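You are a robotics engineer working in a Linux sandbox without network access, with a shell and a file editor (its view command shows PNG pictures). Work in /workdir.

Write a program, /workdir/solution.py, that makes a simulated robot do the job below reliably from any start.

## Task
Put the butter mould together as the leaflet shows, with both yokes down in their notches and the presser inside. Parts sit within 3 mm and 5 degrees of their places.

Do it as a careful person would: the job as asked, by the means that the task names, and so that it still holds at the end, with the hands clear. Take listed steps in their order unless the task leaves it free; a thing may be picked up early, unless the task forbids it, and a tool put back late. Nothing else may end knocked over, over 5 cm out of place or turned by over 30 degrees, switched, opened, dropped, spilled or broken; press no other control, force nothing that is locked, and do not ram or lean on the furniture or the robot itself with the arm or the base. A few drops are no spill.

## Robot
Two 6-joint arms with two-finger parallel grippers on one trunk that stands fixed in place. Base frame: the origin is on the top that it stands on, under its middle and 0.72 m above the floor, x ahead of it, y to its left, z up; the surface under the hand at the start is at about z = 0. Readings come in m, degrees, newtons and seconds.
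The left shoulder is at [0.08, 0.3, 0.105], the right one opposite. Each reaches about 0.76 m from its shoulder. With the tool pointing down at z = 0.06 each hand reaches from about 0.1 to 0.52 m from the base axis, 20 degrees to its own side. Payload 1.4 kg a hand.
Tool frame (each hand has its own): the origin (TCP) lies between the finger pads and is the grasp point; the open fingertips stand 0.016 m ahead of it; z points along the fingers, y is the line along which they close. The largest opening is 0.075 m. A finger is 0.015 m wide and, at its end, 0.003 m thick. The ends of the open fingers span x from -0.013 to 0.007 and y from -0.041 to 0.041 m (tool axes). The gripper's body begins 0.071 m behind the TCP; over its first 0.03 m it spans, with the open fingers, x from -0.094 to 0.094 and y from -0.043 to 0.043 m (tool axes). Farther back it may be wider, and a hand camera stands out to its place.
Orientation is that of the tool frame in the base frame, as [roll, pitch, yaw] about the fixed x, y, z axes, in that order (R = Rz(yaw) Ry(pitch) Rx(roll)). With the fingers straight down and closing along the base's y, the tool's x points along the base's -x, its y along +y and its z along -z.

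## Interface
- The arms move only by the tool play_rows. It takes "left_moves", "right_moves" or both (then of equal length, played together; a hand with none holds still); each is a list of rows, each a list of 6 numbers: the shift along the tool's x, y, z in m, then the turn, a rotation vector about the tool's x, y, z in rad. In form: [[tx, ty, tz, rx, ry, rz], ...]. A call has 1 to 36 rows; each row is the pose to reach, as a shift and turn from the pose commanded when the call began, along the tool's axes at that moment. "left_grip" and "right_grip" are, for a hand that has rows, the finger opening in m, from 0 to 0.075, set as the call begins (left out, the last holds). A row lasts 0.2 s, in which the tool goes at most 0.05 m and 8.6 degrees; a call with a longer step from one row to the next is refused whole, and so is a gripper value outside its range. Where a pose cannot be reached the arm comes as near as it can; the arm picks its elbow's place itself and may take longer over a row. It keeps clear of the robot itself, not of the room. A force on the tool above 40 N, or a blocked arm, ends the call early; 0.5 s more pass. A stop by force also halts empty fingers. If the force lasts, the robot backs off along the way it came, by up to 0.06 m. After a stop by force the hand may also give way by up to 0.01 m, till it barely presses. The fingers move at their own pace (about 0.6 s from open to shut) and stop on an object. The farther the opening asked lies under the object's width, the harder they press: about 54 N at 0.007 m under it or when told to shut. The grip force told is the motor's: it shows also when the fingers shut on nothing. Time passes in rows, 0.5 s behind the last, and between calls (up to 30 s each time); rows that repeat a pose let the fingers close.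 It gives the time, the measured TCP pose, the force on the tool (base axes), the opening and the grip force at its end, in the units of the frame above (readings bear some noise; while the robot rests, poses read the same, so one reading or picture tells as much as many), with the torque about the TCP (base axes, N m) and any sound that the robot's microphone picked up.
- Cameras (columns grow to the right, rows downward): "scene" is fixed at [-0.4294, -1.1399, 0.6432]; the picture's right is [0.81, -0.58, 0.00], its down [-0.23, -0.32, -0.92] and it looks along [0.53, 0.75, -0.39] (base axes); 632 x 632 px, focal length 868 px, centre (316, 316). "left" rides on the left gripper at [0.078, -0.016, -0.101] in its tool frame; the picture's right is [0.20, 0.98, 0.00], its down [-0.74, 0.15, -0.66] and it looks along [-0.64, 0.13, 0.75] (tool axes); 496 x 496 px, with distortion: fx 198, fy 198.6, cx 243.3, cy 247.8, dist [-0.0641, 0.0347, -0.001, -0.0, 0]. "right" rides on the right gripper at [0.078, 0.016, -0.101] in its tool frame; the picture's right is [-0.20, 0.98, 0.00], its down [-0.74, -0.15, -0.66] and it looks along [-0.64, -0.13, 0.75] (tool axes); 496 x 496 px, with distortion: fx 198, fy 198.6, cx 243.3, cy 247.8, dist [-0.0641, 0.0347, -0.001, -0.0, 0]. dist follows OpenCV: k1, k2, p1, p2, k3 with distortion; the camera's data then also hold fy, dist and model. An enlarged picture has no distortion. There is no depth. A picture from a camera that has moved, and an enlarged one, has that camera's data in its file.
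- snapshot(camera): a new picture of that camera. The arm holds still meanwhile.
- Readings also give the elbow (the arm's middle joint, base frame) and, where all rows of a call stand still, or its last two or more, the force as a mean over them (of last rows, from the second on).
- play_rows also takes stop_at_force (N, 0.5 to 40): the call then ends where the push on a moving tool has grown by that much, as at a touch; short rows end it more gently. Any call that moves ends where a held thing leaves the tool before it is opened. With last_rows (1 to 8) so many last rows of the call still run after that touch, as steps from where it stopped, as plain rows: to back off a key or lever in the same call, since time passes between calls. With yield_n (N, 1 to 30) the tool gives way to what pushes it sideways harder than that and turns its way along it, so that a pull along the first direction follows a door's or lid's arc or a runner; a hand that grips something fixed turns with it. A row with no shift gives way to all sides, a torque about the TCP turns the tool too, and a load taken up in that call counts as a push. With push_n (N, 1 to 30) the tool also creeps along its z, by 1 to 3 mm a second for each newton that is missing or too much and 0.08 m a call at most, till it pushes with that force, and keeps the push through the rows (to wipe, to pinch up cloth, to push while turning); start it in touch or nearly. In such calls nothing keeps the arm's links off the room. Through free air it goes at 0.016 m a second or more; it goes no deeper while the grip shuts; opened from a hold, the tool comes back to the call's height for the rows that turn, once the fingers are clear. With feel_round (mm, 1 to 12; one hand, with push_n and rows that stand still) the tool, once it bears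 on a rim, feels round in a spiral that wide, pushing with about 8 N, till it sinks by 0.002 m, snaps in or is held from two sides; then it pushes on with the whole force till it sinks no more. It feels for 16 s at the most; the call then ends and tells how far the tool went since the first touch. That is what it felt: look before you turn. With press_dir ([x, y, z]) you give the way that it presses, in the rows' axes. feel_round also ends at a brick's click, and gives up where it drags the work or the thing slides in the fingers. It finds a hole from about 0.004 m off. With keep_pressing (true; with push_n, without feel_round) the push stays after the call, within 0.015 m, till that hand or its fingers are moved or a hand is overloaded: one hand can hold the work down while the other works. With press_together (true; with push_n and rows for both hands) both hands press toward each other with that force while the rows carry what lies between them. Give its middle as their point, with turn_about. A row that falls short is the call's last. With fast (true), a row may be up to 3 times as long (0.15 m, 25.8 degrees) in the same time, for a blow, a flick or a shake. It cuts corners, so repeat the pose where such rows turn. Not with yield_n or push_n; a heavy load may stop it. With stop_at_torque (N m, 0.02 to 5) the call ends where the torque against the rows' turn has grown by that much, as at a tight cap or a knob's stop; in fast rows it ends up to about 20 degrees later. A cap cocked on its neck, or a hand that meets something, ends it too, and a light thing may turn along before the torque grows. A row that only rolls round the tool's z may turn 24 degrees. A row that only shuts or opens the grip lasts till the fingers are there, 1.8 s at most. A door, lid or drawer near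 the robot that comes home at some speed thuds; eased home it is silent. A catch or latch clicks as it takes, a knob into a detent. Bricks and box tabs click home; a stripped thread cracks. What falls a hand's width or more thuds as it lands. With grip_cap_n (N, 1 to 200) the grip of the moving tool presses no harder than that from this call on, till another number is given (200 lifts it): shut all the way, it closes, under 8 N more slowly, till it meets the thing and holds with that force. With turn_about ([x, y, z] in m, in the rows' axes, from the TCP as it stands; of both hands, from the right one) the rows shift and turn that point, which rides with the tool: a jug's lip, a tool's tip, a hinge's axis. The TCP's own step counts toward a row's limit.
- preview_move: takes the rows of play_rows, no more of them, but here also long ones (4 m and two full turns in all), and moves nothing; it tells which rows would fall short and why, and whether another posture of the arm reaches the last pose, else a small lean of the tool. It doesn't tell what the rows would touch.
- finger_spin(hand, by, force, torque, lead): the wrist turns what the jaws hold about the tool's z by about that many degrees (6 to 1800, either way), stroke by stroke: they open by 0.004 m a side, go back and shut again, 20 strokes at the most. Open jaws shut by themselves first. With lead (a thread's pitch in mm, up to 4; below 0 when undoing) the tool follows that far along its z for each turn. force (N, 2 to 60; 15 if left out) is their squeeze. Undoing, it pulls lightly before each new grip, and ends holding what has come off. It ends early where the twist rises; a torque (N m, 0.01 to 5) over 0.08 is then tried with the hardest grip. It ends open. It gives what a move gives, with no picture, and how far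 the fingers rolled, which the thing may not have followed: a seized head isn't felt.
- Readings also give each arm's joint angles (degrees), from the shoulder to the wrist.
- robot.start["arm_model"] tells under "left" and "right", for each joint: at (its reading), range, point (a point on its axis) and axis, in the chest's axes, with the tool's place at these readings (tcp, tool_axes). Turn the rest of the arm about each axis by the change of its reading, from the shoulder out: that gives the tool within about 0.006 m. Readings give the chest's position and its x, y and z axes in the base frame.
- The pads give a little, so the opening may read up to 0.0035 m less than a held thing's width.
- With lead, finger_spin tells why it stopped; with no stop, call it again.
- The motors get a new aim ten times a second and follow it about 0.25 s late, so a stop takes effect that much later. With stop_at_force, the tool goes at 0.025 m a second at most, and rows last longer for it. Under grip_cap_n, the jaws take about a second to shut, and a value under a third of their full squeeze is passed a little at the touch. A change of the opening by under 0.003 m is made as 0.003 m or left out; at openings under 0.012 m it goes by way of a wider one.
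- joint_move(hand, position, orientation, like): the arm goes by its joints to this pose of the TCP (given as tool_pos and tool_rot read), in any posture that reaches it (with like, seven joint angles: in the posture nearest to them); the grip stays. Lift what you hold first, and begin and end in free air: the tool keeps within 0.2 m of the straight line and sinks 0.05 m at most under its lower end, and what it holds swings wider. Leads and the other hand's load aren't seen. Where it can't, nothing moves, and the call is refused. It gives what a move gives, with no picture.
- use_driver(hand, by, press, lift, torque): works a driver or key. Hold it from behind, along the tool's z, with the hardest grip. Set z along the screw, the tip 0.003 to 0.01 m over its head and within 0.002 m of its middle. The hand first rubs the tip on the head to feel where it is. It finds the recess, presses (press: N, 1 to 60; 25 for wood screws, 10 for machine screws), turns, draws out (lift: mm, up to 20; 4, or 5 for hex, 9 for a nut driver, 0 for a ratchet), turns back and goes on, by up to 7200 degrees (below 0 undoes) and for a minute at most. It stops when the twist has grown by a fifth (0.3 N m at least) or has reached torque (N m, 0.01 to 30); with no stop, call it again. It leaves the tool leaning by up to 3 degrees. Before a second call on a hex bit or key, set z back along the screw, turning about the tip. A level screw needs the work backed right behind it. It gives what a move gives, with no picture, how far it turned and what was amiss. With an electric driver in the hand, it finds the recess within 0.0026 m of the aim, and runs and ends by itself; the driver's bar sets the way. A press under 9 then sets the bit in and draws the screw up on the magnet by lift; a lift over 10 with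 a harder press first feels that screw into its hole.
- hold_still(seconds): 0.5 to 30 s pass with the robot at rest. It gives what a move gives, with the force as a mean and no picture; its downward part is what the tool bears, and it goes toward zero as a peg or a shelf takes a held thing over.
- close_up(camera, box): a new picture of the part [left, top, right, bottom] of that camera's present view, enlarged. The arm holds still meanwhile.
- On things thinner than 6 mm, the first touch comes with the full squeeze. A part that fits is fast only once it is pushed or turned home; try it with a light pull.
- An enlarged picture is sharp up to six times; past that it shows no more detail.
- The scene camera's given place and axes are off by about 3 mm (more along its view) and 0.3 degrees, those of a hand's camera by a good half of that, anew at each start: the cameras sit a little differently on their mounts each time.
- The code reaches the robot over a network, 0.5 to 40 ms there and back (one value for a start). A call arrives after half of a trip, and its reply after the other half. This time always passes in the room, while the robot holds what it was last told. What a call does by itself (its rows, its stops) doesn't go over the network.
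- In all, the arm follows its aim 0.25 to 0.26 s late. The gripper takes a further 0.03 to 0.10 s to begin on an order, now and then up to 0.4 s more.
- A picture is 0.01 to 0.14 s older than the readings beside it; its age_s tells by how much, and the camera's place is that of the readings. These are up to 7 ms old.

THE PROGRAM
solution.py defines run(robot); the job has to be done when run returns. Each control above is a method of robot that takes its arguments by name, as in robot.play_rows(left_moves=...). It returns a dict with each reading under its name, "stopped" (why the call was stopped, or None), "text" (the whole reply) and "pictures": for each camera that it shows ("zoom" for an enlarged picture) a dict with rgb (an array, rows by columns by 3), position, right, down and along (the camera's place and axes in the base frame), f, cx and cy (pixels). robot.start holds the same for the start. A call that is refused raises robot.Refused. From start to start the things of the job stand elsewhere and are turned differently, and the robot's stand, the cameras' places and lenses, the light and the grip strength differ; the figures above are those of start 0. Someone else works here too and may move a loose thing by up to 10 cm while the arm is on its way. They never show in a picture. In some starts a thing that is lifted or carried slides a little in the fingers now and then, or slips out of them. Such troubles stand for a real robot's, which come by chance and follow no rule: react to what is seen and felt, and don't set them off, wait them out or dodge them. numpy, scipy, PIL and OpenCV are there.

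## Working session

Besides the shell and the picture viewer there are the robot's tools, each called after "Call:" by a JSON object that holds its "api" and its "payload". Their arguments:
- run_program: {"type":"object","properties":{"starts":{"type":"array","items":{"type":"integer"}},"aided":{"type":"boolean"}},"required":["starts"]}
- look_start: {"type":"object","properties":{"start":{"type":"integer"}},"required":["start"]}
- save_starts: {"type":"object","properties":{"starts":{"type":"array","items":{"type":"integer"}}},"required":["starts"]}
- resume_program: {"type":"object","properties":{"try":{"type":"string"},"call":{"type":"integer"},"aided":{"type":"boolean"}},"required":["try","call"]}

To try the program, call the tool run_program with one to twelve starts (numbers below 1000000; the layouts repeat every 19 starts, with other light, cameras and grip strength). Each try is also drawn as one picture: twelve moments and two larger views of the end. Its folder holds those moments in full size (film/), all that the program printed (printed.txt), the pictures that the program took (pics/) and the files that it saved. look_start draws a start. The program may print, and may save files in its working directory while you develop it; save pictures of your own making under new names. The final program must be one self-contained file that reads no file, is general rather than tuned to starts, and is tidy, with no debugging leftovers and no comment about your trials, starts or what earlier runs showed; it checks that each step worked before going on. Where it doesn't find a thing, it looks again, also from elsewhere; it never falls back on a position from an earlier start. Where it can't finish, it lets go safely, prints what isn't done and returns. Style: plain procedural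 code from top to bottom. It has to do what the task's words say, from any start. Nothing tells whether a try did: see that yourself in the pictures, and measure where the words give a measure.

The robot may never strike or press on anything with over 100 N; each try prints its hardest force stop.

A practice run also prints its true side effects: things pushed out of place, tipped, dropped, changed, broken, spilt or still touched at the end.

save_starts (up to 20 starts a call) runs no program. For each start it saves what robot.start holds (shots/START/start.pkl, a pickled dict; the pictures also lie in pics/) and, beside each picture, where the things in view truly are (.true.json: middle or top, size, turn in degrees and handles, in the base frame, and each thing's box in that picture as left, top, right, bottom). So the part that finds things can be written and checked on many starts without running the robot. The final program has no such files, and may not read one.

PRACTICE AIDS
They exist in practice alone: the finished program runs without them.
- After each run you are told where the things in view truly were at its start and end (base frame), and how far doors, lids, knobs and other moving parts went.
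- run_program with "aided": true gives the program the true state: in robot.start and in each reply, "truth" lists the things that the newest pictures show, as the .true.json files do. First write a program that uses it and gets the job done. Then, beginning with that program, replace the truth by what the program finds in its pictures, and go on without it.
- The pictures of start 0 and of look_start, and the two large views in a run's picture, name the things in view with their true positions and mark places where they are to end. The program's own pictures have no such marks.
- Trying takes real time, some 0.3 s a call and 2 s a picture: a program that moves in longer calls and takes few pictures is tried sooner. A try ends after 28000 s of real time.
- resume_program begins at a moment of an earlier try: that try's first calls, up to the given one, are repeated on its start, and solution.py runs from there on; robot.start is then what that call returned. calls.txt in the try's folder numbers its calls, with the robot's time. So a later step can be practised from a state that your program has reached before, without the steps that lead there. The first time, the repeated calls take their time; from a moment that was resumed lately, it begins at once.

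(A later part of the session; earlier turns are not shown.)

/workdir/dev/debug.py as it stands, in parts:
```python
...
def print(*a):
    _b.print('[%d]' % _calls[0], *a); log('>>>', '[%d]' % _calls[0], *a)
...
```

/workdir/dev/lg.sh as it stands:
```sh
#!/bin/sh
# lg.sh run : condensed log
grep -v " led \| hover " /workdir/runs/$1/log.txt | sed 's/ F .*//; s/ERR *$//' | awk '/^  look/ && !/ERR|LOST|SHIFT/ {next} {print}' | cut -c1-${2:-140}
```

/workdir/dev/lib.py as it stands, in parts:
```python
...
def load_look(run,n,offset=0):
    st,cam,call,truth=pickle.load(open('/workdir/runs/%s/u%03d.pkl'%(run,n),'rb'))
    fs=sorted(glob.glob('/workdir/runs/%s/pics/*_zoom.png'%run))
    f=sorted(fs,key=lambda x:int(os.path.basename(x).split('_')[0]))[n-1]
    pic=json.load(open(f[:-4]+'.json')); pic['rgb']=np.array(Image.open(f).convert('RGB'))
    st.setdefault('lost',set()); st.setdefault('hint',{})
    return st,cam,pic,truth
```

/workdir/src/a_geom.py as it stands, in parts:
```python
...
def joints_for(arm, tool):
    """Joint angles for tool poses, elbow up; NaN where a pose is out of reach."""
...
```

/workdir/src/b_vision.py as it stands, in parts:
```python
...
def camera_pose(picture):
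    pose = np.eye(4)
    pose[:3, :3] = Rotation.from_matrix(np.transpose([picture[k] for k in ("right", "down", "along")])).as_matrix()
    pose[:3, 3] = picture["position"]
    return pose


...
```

Call:
{"api": "run_program", "payload": {"starts": [69,70,71,72,73,74,75,76], "aided": true}}

```text
start 69: the program ran to its end; ended at 832 s after 474 calls; force stops 0; side effects: none; picture: runs/031_start69/film.png
truly, at the start (base frame, m): carved mould base middle [0.386, -0.007, 0.011], turned -29.0 degrees; mould side middle [0.345, 0.268, 0.046], turned 0.0 degrees; mould end middle [0.325, -0.184, 0.046], turned -90.0 degrees; mould yoke middle [0.138, 0.438, 0.019], turned 82.0 degrees; mould side middle [0.345, 0.212, 0.046], turned 0.0 degrees; mould end middle [0.325, -0.236, 0.046], turned -90.0 degrees; mould yoke middle [0.326, 0.374, 0.019], turned -25.0 degrees; butter presser middle [0.303, -0.376, 0.05], turned 55.0 degrees; butter crock middle [0.695, -0.46, 0.045], turned -90.0 degrees; cream crock middle [0.685, 0.5, 0.075], turned -90.0 degrees; leaflet middle [0.675, 0.05, 0.133], turned -95.0 degrees
truly, at the end (base frame, m): carved mould base middle [0.383, -0.007, 0.011], turned -30.0 degrees; mould side middle [0.4, 0.024, 0.05], turned -29.0 degrees; mould end middle [0.435, -0.036, 0.05], turned -30.0 degrees; mould yoke middle [0.315, 0.031, 0.076], turned 151.0 degrees; mould side middle [0.365, -0.038, 0.05], turned 150.0 degrees; mould end middle [0.33, 0.023, 0.05], turned -29.0 degrees; mould yoke middle [0.45, -0.045, 0.076], turned -30.0 degrees; butter presser middle [0.383, -0.008, 0.072], turned 151.0 degrees
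[123]   !! play_rows None ['heard: thud']
[124] Setback: end 1 has left the fingers
[241]   !! play_rows None ['heard: thud']
[242] Setback: yoke 1 has left the fingers
[345]   !! play_rows None ['heard: thud']
[346] Setback: presser has left the fingers
[389] Setback: presser did not go home
[421] Setback: presser did not go home
[474] The mould is put together.

start 70: the program ran to its end; ended at 756 s after 414 calls; force stops 0; side effects: none; picture: runs/031_start70/film.png
truly, at the start (base frame, m): carved mould base middle [0.317, 0.002, 0.011], turned 126.0 degrees; mould side middle [0.345, 0.268, 0.046], turned 0.0 degrees; mould end middle [0.325, -0.184, 0.046], turned -90.0 degrees; mould yoke middle [0.408, 0.413, 0.019], turned 63.0 degrees; mould side middle [0.345, 0.212, 0.046], turned 0.0 degrees; mould end middle [0.325, -0.236, 0.046], turned -90.0 degrees; mould yoke middle [0.247, 0.159, 0.019], turned 77.0 degrees; butter presser middle [0.389, -0.37, 0.05], turned -35.0 degrees; leaflet middle [0.652, -0.102, 0.133], turned -79.0 degrees; butter crock middle [0.695, -0.46, 0.045], turned -90.0 degrees; cream crock middle [0.685, 0.5, 0.075], turned -90.0 degrees
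truly, at the end (base frame, m): carved mould base middle [0.316, 0.002, 0.011], turned 125.0 degrees; mould side middle [0.286, -0.018, 0.05], turned 125.0 degrees; mould end middle [0.351, -0.048, 0.05], turned -55.0 degrees; mould yoke middle [0.272, 0.066, 0.076], turned -56.0 degrees; mould side middle [0.346, 0.023, 0.05], turned -56.0 degrees; mould end middle [0.282, 0.052, 0.05], turned -55.0 degrees; mould yoke middle [0.36, -0.062, 0.076], turned 124.0 degrees; butter presser middle [0.316, 0.001, 0.072], turned -55.0 degrees
[112]   !! play_rows None ['heard: thud']
[113] Setback: end 1 has left the fingers
[231]   !! play_rows None ['heard: thud']
[232] Setback: yoke 2 has left the fingers
[345] Setback: yoke 2 did not go home
[374]   !! play_rows None ['heard: thud']
[375] Setback: presser has left the fingers
[414] The mould is put together.

start 71: the program ran to its end; ended at 854 s after 448 calls; force stops 0; side effects: none; picture: runs/031_start71/film.png
truly, at the start (base frame, m): carved mould base middle [0.27, -0.248, 0.011], turned -62.0 degrees; mould side middle [0.295, 0.018, 0.046], turned 0.0 degrees; mould end middle [0.275, -0.434, 0.046], turned -90.0 degrees; mould yoke middle [0.464, -0.013, 0.019], turned 41.0 degrees; mould side middle [0.295, -0.038, 0.046], turned 0.0 degrees; mould end middle [0.275, -0.486, 0.046], turned -90.0 degrees; mould yoke middle [0.24, 0.162, 0.019], turned -2.0 degrees; butter presser middle [0.286, -0.626, 0.05], turned 40.0 degrees; leaflet middle [0.576, -0.383, 0.133], turned -90.0 degrees; cream crock middle [0.635, 0.25, 0.075], turned -90.0 degrees
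truly, at the end (base frame, m): carved mould base middle [0.271, -0.246, 0.011], turned -63.0 degrees; mould side middle [0.239, -0.263, 0.05], turned 117.0 degrees; mould end middle [0.298, -0.3, 0.05], turned -63.0 degrees; mould yoke middle [0.236, -0.177, 0.076], turned 117.0 degrees; mould side middle [0.303, -0.231, 0.05], turned -63.0 degrees; mould end middle [0.244, -0.193, 0.05], turned 117.0 degrees; mould yoke middle [0.306, -0.316, 0.076], turned -63.0 degrees; butter presser middle [0.271, -0.247, 0.072], turned 117.0 degrees
[135]   !! play_rows None ['heard: thud']
[136] Setback: end 2 has left the fingers
[286]   !! play_rows None ['heard: thud']
[287] Setback: yoke 2 has left the fingers
[304] Setback: yoke 2 is not between the fingers
[406]   !! play_rows None ['heard: thud']
[407] Setback: presser has left the fingers
[448] The mould is put together.

start 72: the program ran to its end; ended at 711 s after 380 calls; force stops 0; side effects: none; picture: runs/031_start72/film.png
truly, at the start (base frame, m): carved mould base middle [0.28, -0.092, 0.011], turned 18.0 degrees; mould side middle [0.295, 0.118, 0.046], turned 0.0 degrees; mould end middle [0.275, -0.334, 0.046], turned -90.0 degrees; mould yoke middle [0.358, 0.193, 0.019], turned -100.0 degrees; mould side middle [0.295, 0.062, 0.046], turned 0.0 degrees; mould end middle [0.275, -0.386, 0.046], turned -90.0 degrees; mould yoke middle [0.164, 0.209, 0.019], turned 3.0 degrees; butter presser middle [0.192, -0.525, 0.05], turned -127.0 degrees; leaflet middle [0.589, -0.188, 0.133], turned -97.0 degrees; cream crock middle [0.635, 0.35, 0.075], turned -90.0 degrees; butter crock middle [0.645, -0.61, 0.045], turned -90.0 degrees
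truly, at the end (base frame, m): carved mould base middle [0.28, -0.092, 0.011], turned 17.0 degrees; mould side middle [0.29, -0.127, 0.05], turned -163.0 degrees; mould end middle [0.337, -0.075, 0.05], turned -163.0 degrees; mould yoke middle [0.354, -0.069, 0.076], turned 17.0 degrees; mould side middle [0.269, -0.058, 0.05], turned 17.0 degrees; mould end middle [0.222, -0.11, 0.05], turned 17.0 degrees; mould yoke middle [0.205, -0.115, 0.076], turned -163.0 degrees; butter presser middle [0.279, -0.093, 0.072], turned 17.0 degrees
[129]   !! play_rows None ['heard: thud']
[130] Setback: end 1 has left the fingers
[210]   !! play_rows None ['heard: thud']
[211] Setback: yoke 1 has left the fingers
[340]   !! play_rows None ['heard: thud']
[341] Setback: presser has left the fingers
[380] The mould is put together.

start 73: the program ran to its end; ended at 1425 s after 676 calls; force stops 0; side effects: none; picture: runs/031_start73/film.png
truly, at the start (base frame, m): carved mould base middle [0.254, -0.126, 0.011], turned 70.0 degrees; mould side middle [0.345, 0.168, 0.046], turned 0.0 degrees; mould end middle [0.325, -0.284, 0.046], turned -90.0 degrees; mould yoke middle [0.287, 0.232, 0.019], turned 41.0 degrees; mould side middle [0.345, 0.112, 0.046], turned 0.0 degrees; mould end middle [0.325, -0.336, 0.046], turned -90.0 degrees; mould yoke middle [0.438, 0.356, 0.019], turned -101.0 degrees; butter presser middle [0.184, -0.429, 0.05], turned -102.0 degrees; leaflet middle [0.559, -0.221, 0.133], turned -72.0 degrees; cream crock middle [0.685, 0.4, 0.075], turned -90.0 degrees
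truly, at the end (base frame, m): carved mould base middle [0.252, -0.127, 0.011], turned 70.0 degrees; mould side middle [0.218, -0.115, 0.05], turned 70.0 degrees; mould end middle [0.231, -0.183, 0.05], turned -110.0 degrees; mould yoke middle [0.226, -0.2, 0.076], turned 70.0 degrees; mould side middle [0.286, -0.139, 0.05], turned -110.0 degrees; mould end middle [0.272, -0.07, 0.05], turned -110.0 degrees; mould yoke middle [0.278, -0.054, 0.076], turned -110.0 degrees; butter presser middle [0.253, -0.128, 0.072], turned -109.0 degrees
[148]   !! play_rows None ['heard: thud, thud']
[149] Setback: end 1 has left the fingers
[197] Setback: end 1 is not found
[245] Setback: end 1 is not found
[293] Setback: end 1 is not found
[350] Setback: the fingers did not close on end 1
[403] Setback: the fingers did not close on end 1
[411] Setback: end 1 has been moved
[512]   !! play_rows None ['heard: thud']
[513] Setback: yoke 2 has left the fingers
[548] Setback: yoke 2 is not between the fingers
[637]   !! play_rows None ['heard: thud']
[638] Setback: presser has left the fingers
[676] The mould is put together.

start 74: the program ran to its end; ended at 769 s after 424 calls; force stops 0; side effects: none; picture: runs/031_start74/film.png
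truly, at the start (base frame, m): carved mould base middle [0.388, -0.18, 0.011], turned -90.0 degrees; mould side middle [0.345, 0.068, 0.046], turned 0.0 degrees; mould end middle [0.325, -0.384, 0.046], turned -90.0 degrees; mould yoke middle [0.141, 0.16, 0.019], turned 30.0 degrees; mould side middle [0.345, 0.012, 0.046], turned 0.0 degrees; mould end middle [0.325, -0.436, 0.046], turned -90.0 degrees; mould yoke middle [0.393, 0.306, 0.019], turned -176.0 degrees; butter presser middle [0.296, -0.609, 0.05], turned -2.0 degrees; leaflet middle [0.623, -0.203, 0.133], turned -86.0 degrees; cream crock middle [0.685, 0.3, 0.075], turned -90.0 degrees
truly, at the end (base frame, m): carved mould base middle [0.386, -0.181, 0.011], turned -91.0 degrees; mould side middle [0.422, -0.182, 0.05], turned -91.0 degrees; mould end middle [0.387, -0.121, 0.05], turned 89.0 degrees; mould yoke middle [0.385, -0.259, 0.076], turned -91.0 degrees; mould side middle [0.35, -0.181, 0.05], turned 89.0 degrees; mould end middle [0.385, -0.242, 0.05], turned -91.0 degrees; mould yoke middle [0.388, -0.103, 0.076], turned 89.0 degrees; butter presser middle [0.385, -0.182, 0.072], turned 89.0 degrees
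m; short by 0.005 m and 0.0 degrees)']
[302]   !! play_rows None ['left hand out of reach, approached as far as the arm can: row 1 (row 1: the arm would meet the other arm; short by 0.004 m and 0.0 degrees)']
[304]   !! play_rows None ['left hand out of reach, approached as far as the arm can: row 1 (row 1: the arm would meet the other arm; short by 0.006 m and 0.0 degrees)']
[306]   !! play_rows None ['left hand out of reach, approached as far as the arm can: row 1 (row 1: the arm would meet the other arm; short by 0.005 m and 0.0 degrees)']
[307] Setback: yoke 2 could not be lined up
[308]   !! play_rows None ['left hand out of reach, approached as far as the arm can: row 5 (row 5: the arm would meet the other arm; short by 0.006 m and 0.0 degrees)']
[313]   !! play_rows None ['left hand out of reach, approached as far as the arm can: row 1 (row 1: the arm would meet the other arm; short by 0.005 m and 0.0 degrees)']
[315]   !! play_rows None ['left hand out of reach, approached as far as the arm can: row 1 (row 1: the arm would meet the other arm; short by 0.006 m and 0.0 degrees)']
[317]   !! play_rows None ['left hand out of reach, approached as far as the arm can: row 1 (row 1: the arm would meet the other arm; short by 0.006 m and 0.0 degrees)']
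[319]   !! play_rows None ['left hand out of reach, approached as far as the arm can: row 1 (row 1: the arm would meet the other arm; short by 0.005 m and 0.0 degrees)']
[320] Setback: yoke 2 could not be lined up
[321]   !! play_rows None ['left hand out of reach, approached as far as the arm can: row 5 (row 5: the arm would meet the other arm; short by 0.004 m and 0.0 degrees)']
[326]   !! play_rows None ['left hand out of reach, approached as far as the arm can: row 2 (row 2: the arm would meet the other arm; short by 0.015 m and 1.0 degrees)']
[328]   !! play_rows None ['left hand out of reach, approached as far as the arm can: row 1 (row 1: the arm would meet the other arm; short by 0.004 m and 0.0 degrees)']
[330]   !! play_rows None ['left hand out of reach, approached as far as the arm can: row 1 (row 1: the arm would meet the other arm; short by 0.004 m and 0.0 degrees)']
[332]   !! play_rows None ['left hand out of reach, approached as far as the arm can: row 1 (row 1: the arm would meet the other arm; short by 0.007 m and 0.0 degrees)']
[333] Setback: yoke 2 could not be lined up
[387]   !! play_rows None ['heard: thud']
[388] Setback: presser has left the fingers
[424] The mould is put together.

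start 75: the program crashed; ended at 294 s after 155 calls; force stops 0; side effects: none; picture: runs/031_start75/film.png
truly, at the start (base frame, m): carved mould base middle [0.24, -0.111, 0.011], turned 148.0 degrees; mould side middle [0.345, 0.168, 0.046], turned 0.0 degrees; mould end middle [0.325, -0.284, 0.046], turned -90.0 degrees; mould yoke middle [0.438, -0.097, 0.019], turned -175.0 degrees; mould side middle [0.345, 0.112, 0.046], turned 0.0 degrees; mould end middle [0.325, -0.336, 0.046], turned -90.0 degrees; mould yoke middle [0.277, 0.319, 0.019], turned -28.0 degrees; butter presser middle [0.197, -0.433, 0.05], turned 39.0 degrees; leaflet middle [0.625, -0.122, 0.133], turned -75.0 degrees; cream crock middle [0.685, 0.4, 0.075], turned -90.0 degrees; butter crock middle [0.695, -0.56, 0.045], turned -90.0 degrees
truly, at the end (base frame, m): carved mould base middle [0.248, -0.103, 0.011], turned 152.0 degrees; mould side middle [0.266, -0.068, 0.05], turned -28.0 degrees; mould end middle [0.3, -0.131, 0.05], turned -28.0 degrees; mould side middle [0.23, -0.135, 0.05], turned 152.0 degrees; mould end middle [0.273, -0.252, 0.016], turned -64.0 degrees; mould yoke middle [0.277, 0.319, 0.019], turned -28.0 degrees; butter presser middle [0.197, -0.433, 0.05], turned 39.0 degrees; leaflet middle [0.625, -0.122, 0.133], turned -75.0 degrees
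int)
Traceback (most recent call last):
  File "solution.py", line 2063, in run
    if work(state):
       ~~~~^^^^^^^
  File "solution.py", line 2025, in work
    if go_on(state):
       ~~~~~^^^^^^^
  File "solution.py", line 2176, in go_on
    dump(state, 'st%03d' % _calls[0]); return _go_on(state)
                                              ~~~~~~^^^^^^^
  File "solution.py", line 2003, in go_on
    pick(state, *choice)
    ~~~~^^^^^^^^^^^^^^^^
  File "solution.py", line 2179, in pick
    log('TAKE', name, arm['hand'], 'call', _calls[0], hold[:3, 3] * 1e3, hold[:3, 2]); return _pick(state, arm, name, hold)
                                                                                              ~~~~~^^^^^^^^^^^^^^^^^^^^^^^^
  File "solution.py", line 1744, in pick
    check_lie(state, expect(state, arm, [name]), name)
                     ~~~~~~^^^^^^^^^^^^^^^^^^^^
  File "solution.py", line 1701, in expect
    view = look(state, arm["hand"])
  File "solution.py", line 2119, in look
    t = _time.time(); view = _look(state, camera, *a); _n[0] += 1
                             ~~~~~^^^^^^^^^^^^^^^^^^^
  File "solution.py", line 1174, in look
    update(state, view)
    ~~~~~~^^^^^^^^^^^^^
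  File "solution.py", line 2190, in update
    before = dict(state['belief']['pose']); _update2(state, view)
                                            ~~~~~~~~^^^^^^^^^^^^^
  File "solution.py", line 2095, in update
    return _update(state, view)
  File "solution.py", line 745, in update
    belief, seen = best_match(state, view, names)
                   ~~~~~~~~~~^^^^^^^^^^^^^^^^^^^^
  File "solution.py", line 721, in best_match
    belief, seen = match(prior, view, names, rng, guess)
                   ~~~~~^^^^^^^^^^^^^^^^^^^^^^^^^^^^^^^^
  File "solution.py", line 656, in match
    edges = visible_edges(corrected(prior, change), view, names)
  File "solution.py", line 527, in visible_edges
    index = np.flatnonzero((points[:, 2] > 0.03) & (own | lookup(view["open"], pixels)))
                                                          ~~~~~~^^^^^^^^^^^^^^^^^^^^^^
  File "solution.py", line 469, in lookup
    return layer[row, column]
           ~~~~~^^^^^^^^^^^^^
IndexError: index -9223372036854775808 is out of bounds for axis 0 with size 496

start 76: the program ran to its end; ended at 922 s after 483 calls; force stops 0; side effects: none; picture: runs/031_start76/film.png
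truly, at the start (base frame, m): carved mould base middle [0.352, -0.102, 0.011], turned 51.0 degrees; mould side middle [0.295, 0.118, 0.046], turned 0.0 degrees; mould end middle [0.275, -0.334, 0.046], turned -90.0 degrees; mould yoke middle [0.455, 0.16, 0.019], turned -36.0 degrees; mould side middle [0.295, 0.062, 0.046], turned 0.0 degrees; mould end middle [0.275, -0.386, 0.046], turned -90.0 degrees; mould yoke middle [0.257, 0.264, 0.019], turned 98.0 degrees; butter presser middle [0.248, -0.505, 0.05], turned 112.0 degrees; leaflet middle [0.608, -0.203, 0.133], turned -96.0 degrees; cream crock middle [0.635, 0.35, 0.075], turned -90.0 degrees; butter crock middle [0.645, -0.61, 0.045], turned -90.0 degrees
truly, at the end (base frame, m): carved mould base middle [0.351, -0.101, 0.011], turned 51.0 degrees; mould side middle [0.379, -0.124, 0.05], turned -129.0 degrees; mould end middle [0.313, -0.148, 0.05], turned -129.0 degrees; mould yoke middle [0.4, -0.041, 0.076], turned 51.0 degrees; mould side middle [0.323, -0.079, 0.05], turned 51.0 degrees; mould end middle [0.389, -0.055, 0.05], turned -129.0 degrees; mould yoke middle [0.302, -0.162, 0.076], turned 51.0 degrees; butter presser middle [0.351, -0.102, 0.072], turned -130.0 degrees
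[116]   !! play_rows None ['heard: thud']
[117] Setback: end 2 has left the fingers
[205]   !! play_rows stopped in row 36 (right hand): the held thing left the tool; the commanded pose is now the measured one []
[206] Setback: end 2 has left the fingers
[294]   !! play_rows None ['heard: thud']
[295] Setback: yoke 2 has left the fingers
[438]   !! play_rows None ['heard: thud']
[439] Setback: presser has left the fingers
[483] The mould is put together.
```

```bash
cd /workdir; dev/lg.sh 031_start75 150 | tail -22; python3 - <<'E'
import sys; sys.path.insert(0,'/workdir/dev')
from lib import *
fs=sorted(glob.glob('/workdir/runs/031_start75/u*.pkl')); n=int(fs[-1][-7:-4])
st,cam,pic,truth=load_look('031_start75',n)
a=st['arms'][cam]; print(cam,np.degrees(a['q']),np.degrees(a['aim']))
print(np.degrees(joints_for(a,camera_pose(pic)@inv(a['mount']))))
print({k:np.isfinite(v).all() for k,v in st['belief']['pose'].items()}, np.isfinite(st['belief']['cov']).all(), np.degrees(st['belief']['offset'][cam]))
E
```

```text
>>> [95] Setback: end 2 has left the fingers
   FOUND end 2 [ 281.7 -254.2   17.2] up [-3.2  9.5  0.5] 2.3s
  look 31 c97 right base:146/0.79   ERR end1-tilt10/6 end2-tilt90/87
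  look 32 c99 right base:123/0.79 side2:90/0.59   ERR end1-tilt10/6 end2-tilt90/87
TAKE end 1 right call 99 [ 0.  0. 54.] [ 0.3  0.  -1. ]
 fit end 1 call 111 right (-1, 1) hold [-0.3  0.8 53.1]
  look 38 c117 right base:241/0.94 end1:38/0.68   ERR side2-tilt2/2
  look 39 c118 scene base:288/1.00 end1:59/0.81   ERR side2-tilt2/2
      leans 0.1 2.1
      leans 0.3 0.4
  look 42 c126 right base:151/0.96   ERR end1[1 0 3] side2-tilt2/2
  look 43 c127 scene base:266/0.97   ERR end1[0 1 3] side2-tilt2/2
      end [-1.1  0.2  3.1] [ 0.6 -0.4 -0. ]
  base moved [-0.8 -0.1] 0.2 q [ 33.  -1. 118.  49.  -7. -22.]
TAKE end 2 right call 132 [-0.  16.9 43.1] [ 0.  -0.9  0.5]
  look 47 c136 right base:83/0.94 side2:67/0.43   ERR side1[-1 -3  0] side1-tilt6/0 end1[-3 -3 -2] end1-tilt6/0 side2[-2 -2  0] side2-tilt6/1
  settle [-2.2  0.5 -4.2] [-0.6 -0.7  0.6]
   SHIFTED base  [ 2.3  8.2  0.   0.  -0.   4. ]
  look 48 c142 right base:72/0.93   ERR side1-tilt6/0 end1[-1 -4 -2] end1-tilt5/0 side2[-2 -2  0] side2-tilt6/1
  settle [-7.9  0.4 -6.4] [-0.7  2.   0.6]
>>> [149] Setback: the fingers did not close on end 2
TAKE end 2 left call 151 [ -0.  -16.8  46.9] [0.  1.  0.3]
left [-70.    61.28  23.43  78.25   9.21  84.11] [-69.7   62.64  22.92  77.44   9.6   84.86]
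[-70.21    nan    nan    nan   9.12  83.88]
{'base': np.True_, 'leaflet': np.True_, 'yoke 1': np.True_, 'side rack': np.True_, 'side 1': np.True_, 'side 2': np.True_, 'presser': np.True_, 'yoke 2': np.True_, 'end rack': np.True_, 'end 1': np.True_, 'end 2': np.True_} True [-0.14 -0.79 -0.07 -4.05  3.32  0.38]
```

```bash
cd /workdir; dev/lg.sh 031_start76 150 | sed -n '/DROP end/,/DROP yoke/p' | grep -v "look\|sought" | head -24; echo ====; dev/lg.sh 031_start74 150 | grep -v "look\|sought\|!!" | sed -n '/DROP yoke/,/DROP presser/p' | head -40; echo ====; grep -v "sought" runs/031_start69/log.txt | sed -n '/DROP presser/,$p' | grep -v "^  look" | cut -c1-130 | head -60
```

```text
DROP end 2 at [ 333.9 -335.2  189.2] call 115
>>> [116]   !! play_rows None ['heard: thud']
  base moved [-0.  0.] -0.0 q [-7. -4. 81. 83. -2. -7.]
>>> [117] Setback: end 2 has left the fingers
   FOUND end 2 [ 437.7 -253.9    5. ] up [ 0. 10. -0.] 2.8s
TAKE end 1 right call 121 [ 0.  0. 54.] [ 0.3  0.  -1. ]
 fit end 1 call 132 right (1, 1) hold [ 0.7  0.1 53.3]
   SHIFTED end 1 held [ 2.9  0.1 -2.7  0.3 -3.8  0.1]
      leans -0.2 3.3
      leans 1.1 0.1
      end [-0.9 -0.2 -0.5] [-0.3  0.3 -0.2]
  base moved [-0.4 -0. ] 0.0 q [ 29.   6. 110.  60.  11.  69.]
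TAKE end 2 right call 157 [-0.  14.3 46.9] [ 0.  -1.   0.3]
STAND end 2 call 175
TAKE end 2 right call 188 [ -0.  -13.9  44.6] [ 0.   0.8 -0.6]
   SHIFTED yoke 2  [ 5.7  3.3  0.  -0.   0.  -3.9]
STAND end 2 call 204
>>> [205]   !! play_rows stopped in row 36 (right hand): the held thing left the tool; the commanded pose is now the measured one []
>>> [206] Setback: end 2 has left the fingers
   FOUND end 2 [ 427.9 -479.3    6. ] up [  0.4 -10.    0.1] 2.4s
TAKE end 2 right call 212 [ -0.  -13.9  62.6] [ 0.   0.8 -0.6]
  settle [-0.4 -0.9 -3.4] [-0.5  0.  -0.1]
STAND end 2 call 230
TAKE end 2 right call 243 [ 0.  0. 54.] [ 0.4  0.  -0.9]
====
DROP yoke 1 at [199.6  94.1 133.7] call 229
  base moved [0. 0.] 0.0 q [ 67.  20.  70.  67. -10. -29.]
>>> [231] Setback: yoke 1 has left the fingers
   FOUND yoke 1 [207.7  56.4  18.8] up [-0.  -0.2 10. ] 3.0s
TAKE yoke 1 right call 236 [ 0.   0.  44.5] [-0.3  0.  -1. ]
 fit yoke 1 call 249 right (1, 1) hold [-0.8 -0.2 45.6]
      end [-1.7 -0.  -0. ] [-0.1  0.2 -0. ]
  base moved [-0.   0.1] 0.1 q [  9.   9. 100.  57.   5.   6.]
TAKE yoke 2 left call 264 [ 0.   0.  42.8] [ 0.6  0.  -0.8]
 fit yoke 2 call 281 left (-1, 1) hold [-0.1  2.6 44.6]
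  settle [ 18.2 -10.5 -18.3] [ 0.7 -0.9  0.8]
      end [27.   5.  57.7] [-0.6 10.1  0.9]
  base moved [-0.2  0.1] 0.0 q [-64.  28.  68.  53. -40. -52.]
>>> [294] Setback: yoke 2 could not be lined up
 fit yoke 2 call 294 left (-1, 1) hold [ 1.   2.9 44. ]
  settle [ 16.2 -17.2 -19.5] [-0.2 -0.4  0.5]
      end [25.4 11.3 59.3] [ 0.2 10.6  0.4]
  base moved [0. 0.] 0.0 q [-63.  27.  68.  54. -41. -52.]
>>> [307] Setback: yoke 2 could not be lined up
 fit yoke 2 call 307 left (-1, 1) hold [ 1.4  3.  43.9]
  settle [ 17.6 -21.  -19.7] [-0.8 -1.   0.4]
      end [26.7 14.8 59.6] [ 0.9 10.   0.3]
  base moved [-0. -0.] 0.0 q [-63.  27.  68.  55. -41. -52.]
>>> [320] Setback: yoke 2 could not be lined up
 fit yoke 2 call 320 left (-1, 1) hold [ 1.5  3.  43.7]
  settle [ 17.  -18.8 -15. ] [-0.8 -0.2  0.3]
      end [25.5 12.7 54.8] [ 0.8 10.8  0.2]
  base moved [-0.1  0. ] -0.0 q [-63.  28.  68.  54. -42. -52.]
>>> [333] Setback: yoke 2 could not be lined up
STAND yoke 2 call 333
TAKE yoke 2 right call 345 [ 0.   0.  44.5] [-0.3  0.  -1. ]
 fit yoke 2 call 357 right (-1, 1) hold [-1.8  0.1 43.4]
      end [-2.5 -0.1  0.2] [0.7 0.7 0. ]
  base moved [0.6 0.2] -0.0 q [32. 23. 82. 63. 10. 29.]
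TAKE presser right call 373 [ 0.  0. 75.] [ 0.  -0.3 -1. ]
 fit presser call 385 right (-1, 1) hold [ 0.   0.8 74.3]
DROP presser at [ 395.6 -434.1  121.8] call 386
====
DROP presser at [ 324.8 -349.3  132.1] call 344
>>> [345]   !! play_rows None ['heard: thud']
  base moved [-0.  0.] -0.0 q [-10.  -2.  87.  82.   8.  23.]
>>> [346] Setback: presser has left the fingers
   FOUND presser [ 322.7 -353.6   46. ] up [ 0. -0. 10.] 2.1s
TAKE presser right call 350 [ 0.  0. 75.] [-0.1 -0.4 -0.9]
 fit presser call 361 right (-1, -1) hold [-1.9 -1.3 75.3]
   SHIFTED presser held [ -5.1   0.6 -28.4  -1.2   3.2   0.3]
  settle [1.7 2.3 1.3] [-0.   0.1 -0.1]
   SHIFTED presser held [ -4.6 -10.9  -2.8   1.7   1.2  -1.4]
   SHIFTED presser held [-3.2  7.7 -8.6  3.7  1.5  0.1]
  settle [1.7 1.9 4.4] [ 1.  -0.1 -0.2]
   SHIFTED presser held [ 0.7  1.7  5.6 -0.1 -0.4  0.5]
      hover [-4.7 -0.7 80.4] [-8.   4.6  1.1] F 
      led [ 1.   1.6 49.4] [-0.2  0.3  0. ] F [0.8, 1.7, 0.9]
      led [ 2.1  2.9 36.4] [0.  0.2 0.1] F [0.7, 3.2, 6.3]
      led [-0.2 -8.7 32.2] [-2.8  0.8  0.3] F [1.4, 1.7, 7.5]
      led [ -2.5 -17.3  25.9] [-2.1  0.7  0.5] F [3.2, 0.8, 6.8]
      led [ -3.  -24.3  25.4] [-2.2  0.3 -0.4] F [2.4, 1.1, 8.5]
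      led [ -5.1 -22.4  20.7] [ 0.2 -0.6 -1.4] F [-2.2, -4.7, 5.3]
   SHIFTED presser held [-1.  16.9  1.2  9.3  0.4  1.2]
      end [-7.2 -1.7 26.3] [ 9.  -0.5 -0.5] F 
  base moved [0.1 5. ] -0.0 q [ 38.  27.  67.  61. -12.  -9.]
>>> [389] Setback: presser did not go home
 fit presser call 391 right (1, -1) hold [ -0.2   8.8 108.2]
   SHIFTED presser held [-2.7 -1.5 -8.7  0.8  1.6 -0.7]
   SHIFTED presser held [-0.3 -7.5  1.8 -2.5 -0.2  0.5]
   SHIFTED presser held [-0.1  2.8 -0.2  0.5  0.2  0.4]
  settle [1.  2.4 1. ] [-0.5  0.3  0.1]
      hover [-7.1 -3.8 78.7] [-9.5  4.7  0.5] F [-0.6, -0.8, -1.0]
      led [-1.5  2.5 44.8] [ 0.3  0.4 -0.1] F [3.1, 0.9, 0.3]
      led [ 0.3  1.4 31.3] [-0.4 -0.4 -0. ] F [0.9, 1.4, 5.5]
      led [  2.7 -17.7  26. ] [-3.5 -0.8 -0.7] F [0.7, 1.9, 7.6]
      led [  7.1 -29.5  21.7] [-2.5 -1.1 -0.7] F [0.3, 1.8, 6.9]
      led [  9.5 -39.3  12.8] [-1.8 -0.7 -0.7] F [2.3, 0.1, 6.5]
      led [ 10.1 -42.1  11.8] [-0.8 -0.  -0.5] F [1.7, 0.2, 9.5]
      led [  8.7 -38.9   4.9] [-0.3  1.8  0.4] F [-1.8, -3.9, 6.5]
   SHIFTED presser held [10.7 34.2 -5.9 15.  -4.8 -1.4]
      end [-3.8 -4.8  1.8] [14.2  7.3  1.9] F 
  base moved [ 0.1 -4.8] 0.0 q [ 36.  24.  76.  48. -19.  -7.]
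>>> [421] Setback: presser did not go home
STAND presser call 423
   SHIFTED presser held [ 5.2 19.8  1.   6.3 -2.   3.2]
   SHIFTED presser  [13.4  3.5  0.  -0.   0.   4. ]
TAKE presser right call 435 [ 0.  0. 75.] [ 0.1 -0.4 -0.9]
 fit presser call 447 right (-1, -1) hold [-2.   1.3 75.5]
   SHIFTED presser held [ 2.3 -1.2  7.5 -1.2 -1.9 -0.6]
   SHIFTED presser held [-2.4  1.4 -7.2  1.   1.8 -0.2]
      hover [-4.7 -5.2 79.7] [-8.4  5.   0.7] F [-0.8, -0.4, -1.2]
      led [ 0.1 -0.7 51.3] [-0.9  0.2  0.1] F [0.0, -0.1, 1.2]
      led [ 1.1  0.2 32.8] [ 0.1 -0.1  0.2] F [1.8, 1.2, 1.6]
      led [ 1.6 -0.1  8.9] [ 0.3 -0.1  0.2] F [1.2, 1.1, 1.5]
      led [1.7 0.1 0.9] [ 0.3 -0.1  0.2] F [1.7, 1.2, 4.2]
      led [ 1.5 -0.4 -0.2] [-0.1 -0.3 -0. ] F [-4.6, -2.4, 5.1]
      end [-0.6 -0.8  0. ] [-0.2 -0.3 -0.4] F 
  base moved [-0.1 -0.3] -0.2 q [ 40.  26.  79.  55. -12. -30.]
>>> [474] The mould is put together.
```

```bash
cd /workdir; wc -l src/*.py; cat dev/build.sh; ls dev runs | head -100
```

```text
  310 src/a_geom.py
  694 src/b_vision.py
  184 src/c_motion.py
  380 src/d_plan.py
  106 src/e_job.py
  393 src/f_steps.py
 2067 total
#!/bin/sh
# usage: build.sh [extra files]  -> solution.py
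cd /workdir; cat src/*.py "$@" > solution.py; python3 -m py_compile solution.py && wc -l solution.py
dev:
R.pkl
__pycache__
a.png
arm_err.py
b.png
build.sh
counter
crop.py
debug.py
dim_base.png
dim_end.png
dim_pres.png
dim_side.png
dim_yoke.png
dims.py
dropkinds
ed.py
err.pkl
f0.png
f1.png
f10.png
f11.png
f12.png
f13.png
f14.png
f15.png
f16.png
f17.png
f18.png
f2.png
f3.png
f4.png
f5.png
f6.png
f7.png
f8.png
f9.png
kin0.py
l0.png
l13.png
l2.png
l7.png
lg.sh
lib.py
m.py
m0.png
m1.png
m2.png
mont.py
overlay.py
reach.py
rect.py
resume_from
src_v1
src_v2
src_v3
src_v4
src_v5
src_v6
t1.py
t2.py
t_c.py
t_err.py
t_face.py
t_find.py
t_g.py
t_leaf.py
t_lie.py
t_lock.py
t_lock2.py
t_lock3.py
t_own.py
t_plan.py
t_post.py
t_prof.py
t_push.py
t_r.py
t_replay.py
t_res.py
t_route.py
t_seek.py
t_slack.py
t_slide.py
t_tumble.py
t_tumble2.py
t_upd.py
t_x.py
tones.py
tumble.py
vis0.py
x_deep.py
x_dropdata.py
x_drops.py
x_dropstop.py
x_endtest.py
x_nudge.py
x_recover.py
x_resume.py
x_survey.py
```

```bash
cd /workdir; cat src/c_motion.py
```

```text
# ------------------------------------------------------------------ motion
# An arm's "q" is what its joints read and its "aim" what they are told. A
# joint only moves once its aim leads it by its friction's worth.

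FRICTION = np.array([0.38, 1.4, 0.85, 0.62, 0.75, 0.6]) * DEG
STIFFNESS = np.array([80, 80, 80, 10, 10, 10])


def tool_reading(reply, hand):
    return at(*np.divide(reply[hand + "_tool_pos"], MM)) @ turn(*reply[hand + "_tool_rot"])


def take_readings(arm, reply):
    arm["q"] = joints_for(arm, tool_reading(reply, arm["hand"]))
    arm["width"] = reply[arm["hand"] + "_grip_width"]


def new_arm(start, hand):
    foot = np.array(start["arm_model"][hand]["point"][0]) * [1, 1, 0] + start["chest position"]
    arm = {"hand": hand, "foot": at(*foot / MM), "load": None,
           "lag": {1: FRICTION.copy(), -1: FRICTION.copy()},
           "mount": inv(tool_reading(start, hand)) @ camera_pose(start["pictures"][hand])}
    take_readings(arm, start)
    arm["pictured"] = arm["q"]
    return arm


def anchor(state, arm):
    """Aim the arm at the pose that it has, so that its aim is known."""
    arm["aim"] = arm["q"].clip(JOINT_LOW, JOINT_HIGH)
    tool = tool_at(arm, arm["aim"])
    angles = Rotation.from_matrix(tool[:3, :3]).as_euler("xyz", degrees=True)
    take_readings(arm, state["robot"].joint_move(hand=arm["hand"], position=tool[:3, 3].tolist(),
                                                 orientation=angles.tolist()))


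def stepped(arm, path, pace):
    """A path of joint angles after its first, in steps no longer than this share of a row's limit."""
    steps = []
    for a, b in zip(path[:-1], path[1:]):
        tools = tool_at(arm, np.linspace(a, b, 9))
        twists = 8 * twist_of(inv(tools[:-1]) @ tools[1:])
        rows = max(norm(twists[:, :3], axis=1).max() / 0.047, norm(twists[:, 3:], axis=1).max() / (8 * DEG))
        steps += list(np.linspace(a, b, int(rows / pace) + 2)[1:])
    return np.array(steps)


def holds(arm):
    """Whether the fingers stand as far apart as what they took is thick."""
    return abs(arm["width"] + MM - arm["thickness"]) < 4 * MM


def held_pose(state, arm):
    """Where the part in the hand is, in the robot's frame."""
    return true_tool(state["belief"], arm, arm["q"]) @ state["belief"]["pose"][arm["load"]]


def play(state, arm, aims, opening=None):
    """Send the aim through these joint angles, a row each."""
    hand = arm["hand"]
    aims = stepped(arm, [arm["aim"], *np.clip(aims, JOINT_LOW, JOINT_HIGH)], 1)
    grip = {} if opening is None else {hand + "_grip": float(opening)}
    for first in range(0, len(aims), 36):
        part = aims[first:first + 36]
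        rows = twist_of(inv(tool_at(arm, arm["aim"])) @ tool_at(arm, part))
        reply = state["robot"].play_rows(**{hand + "_moves": rows.tolist()}, **grip)
        arm["aim"] = part[-1]
        take_readings(arm, reply)
        if reply["stopped"] or "short" in reply["text"]:
            anchor(state, arm)
        name = arm["load"]
        if name and not holds(arm):
            state["near"][name] = held_pose(state, arm)[:3, 3]
            forget(state["belief"], name)
            state["lost"].add(name)
            arm["load"] = None
            raise Setback(f"{name} has left the fingers")
        if reply["stopped"]:
            raise Setback(f"the {hand} arm was stopped: {reply['stopped']}")


def leading(arm, path):
    """The aims that take the joints along a path in spite of their friction."""
    way = (np.diff([arm["q"], *path], axis=0) / (0.04 * DEG)).clip(-1, 1)
    return path + way * np.where(way > 0, arm["lag"][1], arm["lag"][-1])


def glide(state, arm, path, pace, opening=None):
    """Move through free air along a path of joint angles, and learn how far the joints trail their aim."""
    path = stepped(arm, [arm["q"], *path], pace)
    aims = leading(arm, path)
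    play(state, arm, [*aims, aims[-1]], opening)
    stretch = path[-1] - path[max(len(path) - 4, 0)]
    for way, lag in arm["lag"].items():
        moving = (way * stretch > 1.2 * DEG) & (way * (aims[-1] - path[-1]) > 0)
        lag += 0.3 * moving * ((way * (arm["aim"] - arm["q"])).clip(0, 2.2 * FRICTION) - lag)


def settle(state, arm, tool, point, tolerance):
    """Bring the tool to a pose by small moves of the joints that are worth it.

    The tolerance holds for a frame that is fixed to the tool. Gives the error that is left there, in tolerances.
    """
    tolerance = np.array(tolerance) * ([MM] * 3 + [DEG] * 3)
    for moves_left in range(4, -1, -1):
        error = twist_of(inv(true_tool(state["belief"], arm, arm["q"]) @ point) @ tool @ point) / tolerance
        if np.abs(error).max() < 1 or not moves_left:
            break
        slope = jacobian(arm, arm["q"], point) / tolerance[:, None]
        scatter = (norm(slope, axis=0) * 0.22 * FRICTION) ** 2
        room = JOINT_LOW - arm["q"], JOINT_HIGH - arm["q"]
        options = []
        for moving in itertools.product((0, 1), repeat=6):
            change = (np.linalg.lstsq(slope * moving, error, rcond=None)[0] * moving).clip(*room)
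            options.append((norm(slope @ change - error) ** 2 + scatter @ moving, tuple(change)))
        change = np.array(min(options)[1])
        if not change.any():
            break
        aim = leading(arm, [arm["q"] + change])[0]
        play(state, arm, [*np.linspace(arm["aim"], aim, 4)[1:], aim])
    return np.abs(error).max()


def set_fingers(state, arm, opening):
    play(state, arm, [arm["aim"]] * 4, opening)


def relax(state, arm):
    """Take the strain off what the hand holds or touches."""
    play(state, arm, np.linspace(arm["aim"], arm["q"], 4)[1:])


def pressing(arm, q, point):
    """How far the joints have to be led for each newton that a point fixed to the tool presses down."""
    return -(tool_at(arm, q) @ point)[2, :3] @ jacobian(arm, q, point)[:3] / STIFFNESS


def frame_around(state, camera, spot):
    """The part of a camera's picture that shows the surroundings of a spot, or else all of it."""
    lens, arm = state["lenses"][camera], state["arms"].get(camera)
    size = np.array(lens["rgb"].shape[1::-1])
    if spot is not None:
        pose = true_tool(state["belief"], arm, arm["q"]) @ arm["mount"] if arm else camera_pose(lens)
        x, y, depth = moved(inv(pose), spot[None])[0]
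        half = min(0.16 * lens["f"] / max(depth, 0.01), size.min() / 2)
        middle = (np.array([x, y]) * lens["f"] / max(depth, 0.01) + [lens["cx"], lens["cy"]]).clip(half, size - half)
        return [int(v) for v in (*middle - half, *middle + half)]
    return [0, 0, int(size[0]), int(size[1])]


def look(state, camera, spot=None):
    """Take a picture into the belief, allowing for what may have changed since the last one."""
    belief = state["belief"]
    picture = state["robot"].close_up(camera=camera, box=frame_around(state, camera, spot))["pictures"]["zoom"]
    for hand, arm in state["arms"].items():
        kept = np.exp(-0.05 - norm(arm["q"] - arm["pictured"]) / (60 * DEG))
        belief["slack"][hand] *= kept
        fade(belief, (hand, "slack"), kept, SLACK)
        arm["pictured"] = arm["q"]
    for name, pose in belief["pose"].items():
        if belief["on"][name] in HANDS:
            widen(belief, name, held_spread(name, pose, 0.2))
        elif name in seated(state, "side"):
            widen(belief, name, spread(0, 0, 0, 0.3, 0, 0))
        elif belief["on"][name] is None and name not in FIXED:
            widen(belief, name, lying_spread(pose, 0.3, 0.2))
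    view = make_view(belief, camera, picture, state["arms"])
    update(state, view)
    # In the mould the presser's plate lies in shadow, so its knob has to show that it is there.
    if seated(state, "presser") and tone_share(state["belief"], view, "presser", KNOB) > 0.75:
        view["confirms"].add("presser")
    loose = [name for name in THINGS if state["belief"]["on"].get(name) is None]
    state["lost"] = (state["lost"] | view["denies"] & set(loose) - set(FIXED)) - view["confirms"]
    for name, pose in standing(state["belief"]).items():
        if name not in state["lost"]:
            state["near"][name] = (pose @ shape_of(name)["middle"])[:3, 3]
    for name in loose:
        search = search_tumbled if state["surveyed"] and name != "base" else search_upright
        if name in state["lost"] and camera in state["trusted"] and search(state, view, name):
            state["lost"].remove(name)
            state["near"][name] = (state["belief"]["pose"][name] @ shape_of(name)["middle"])[:3, 3]
    return view
```

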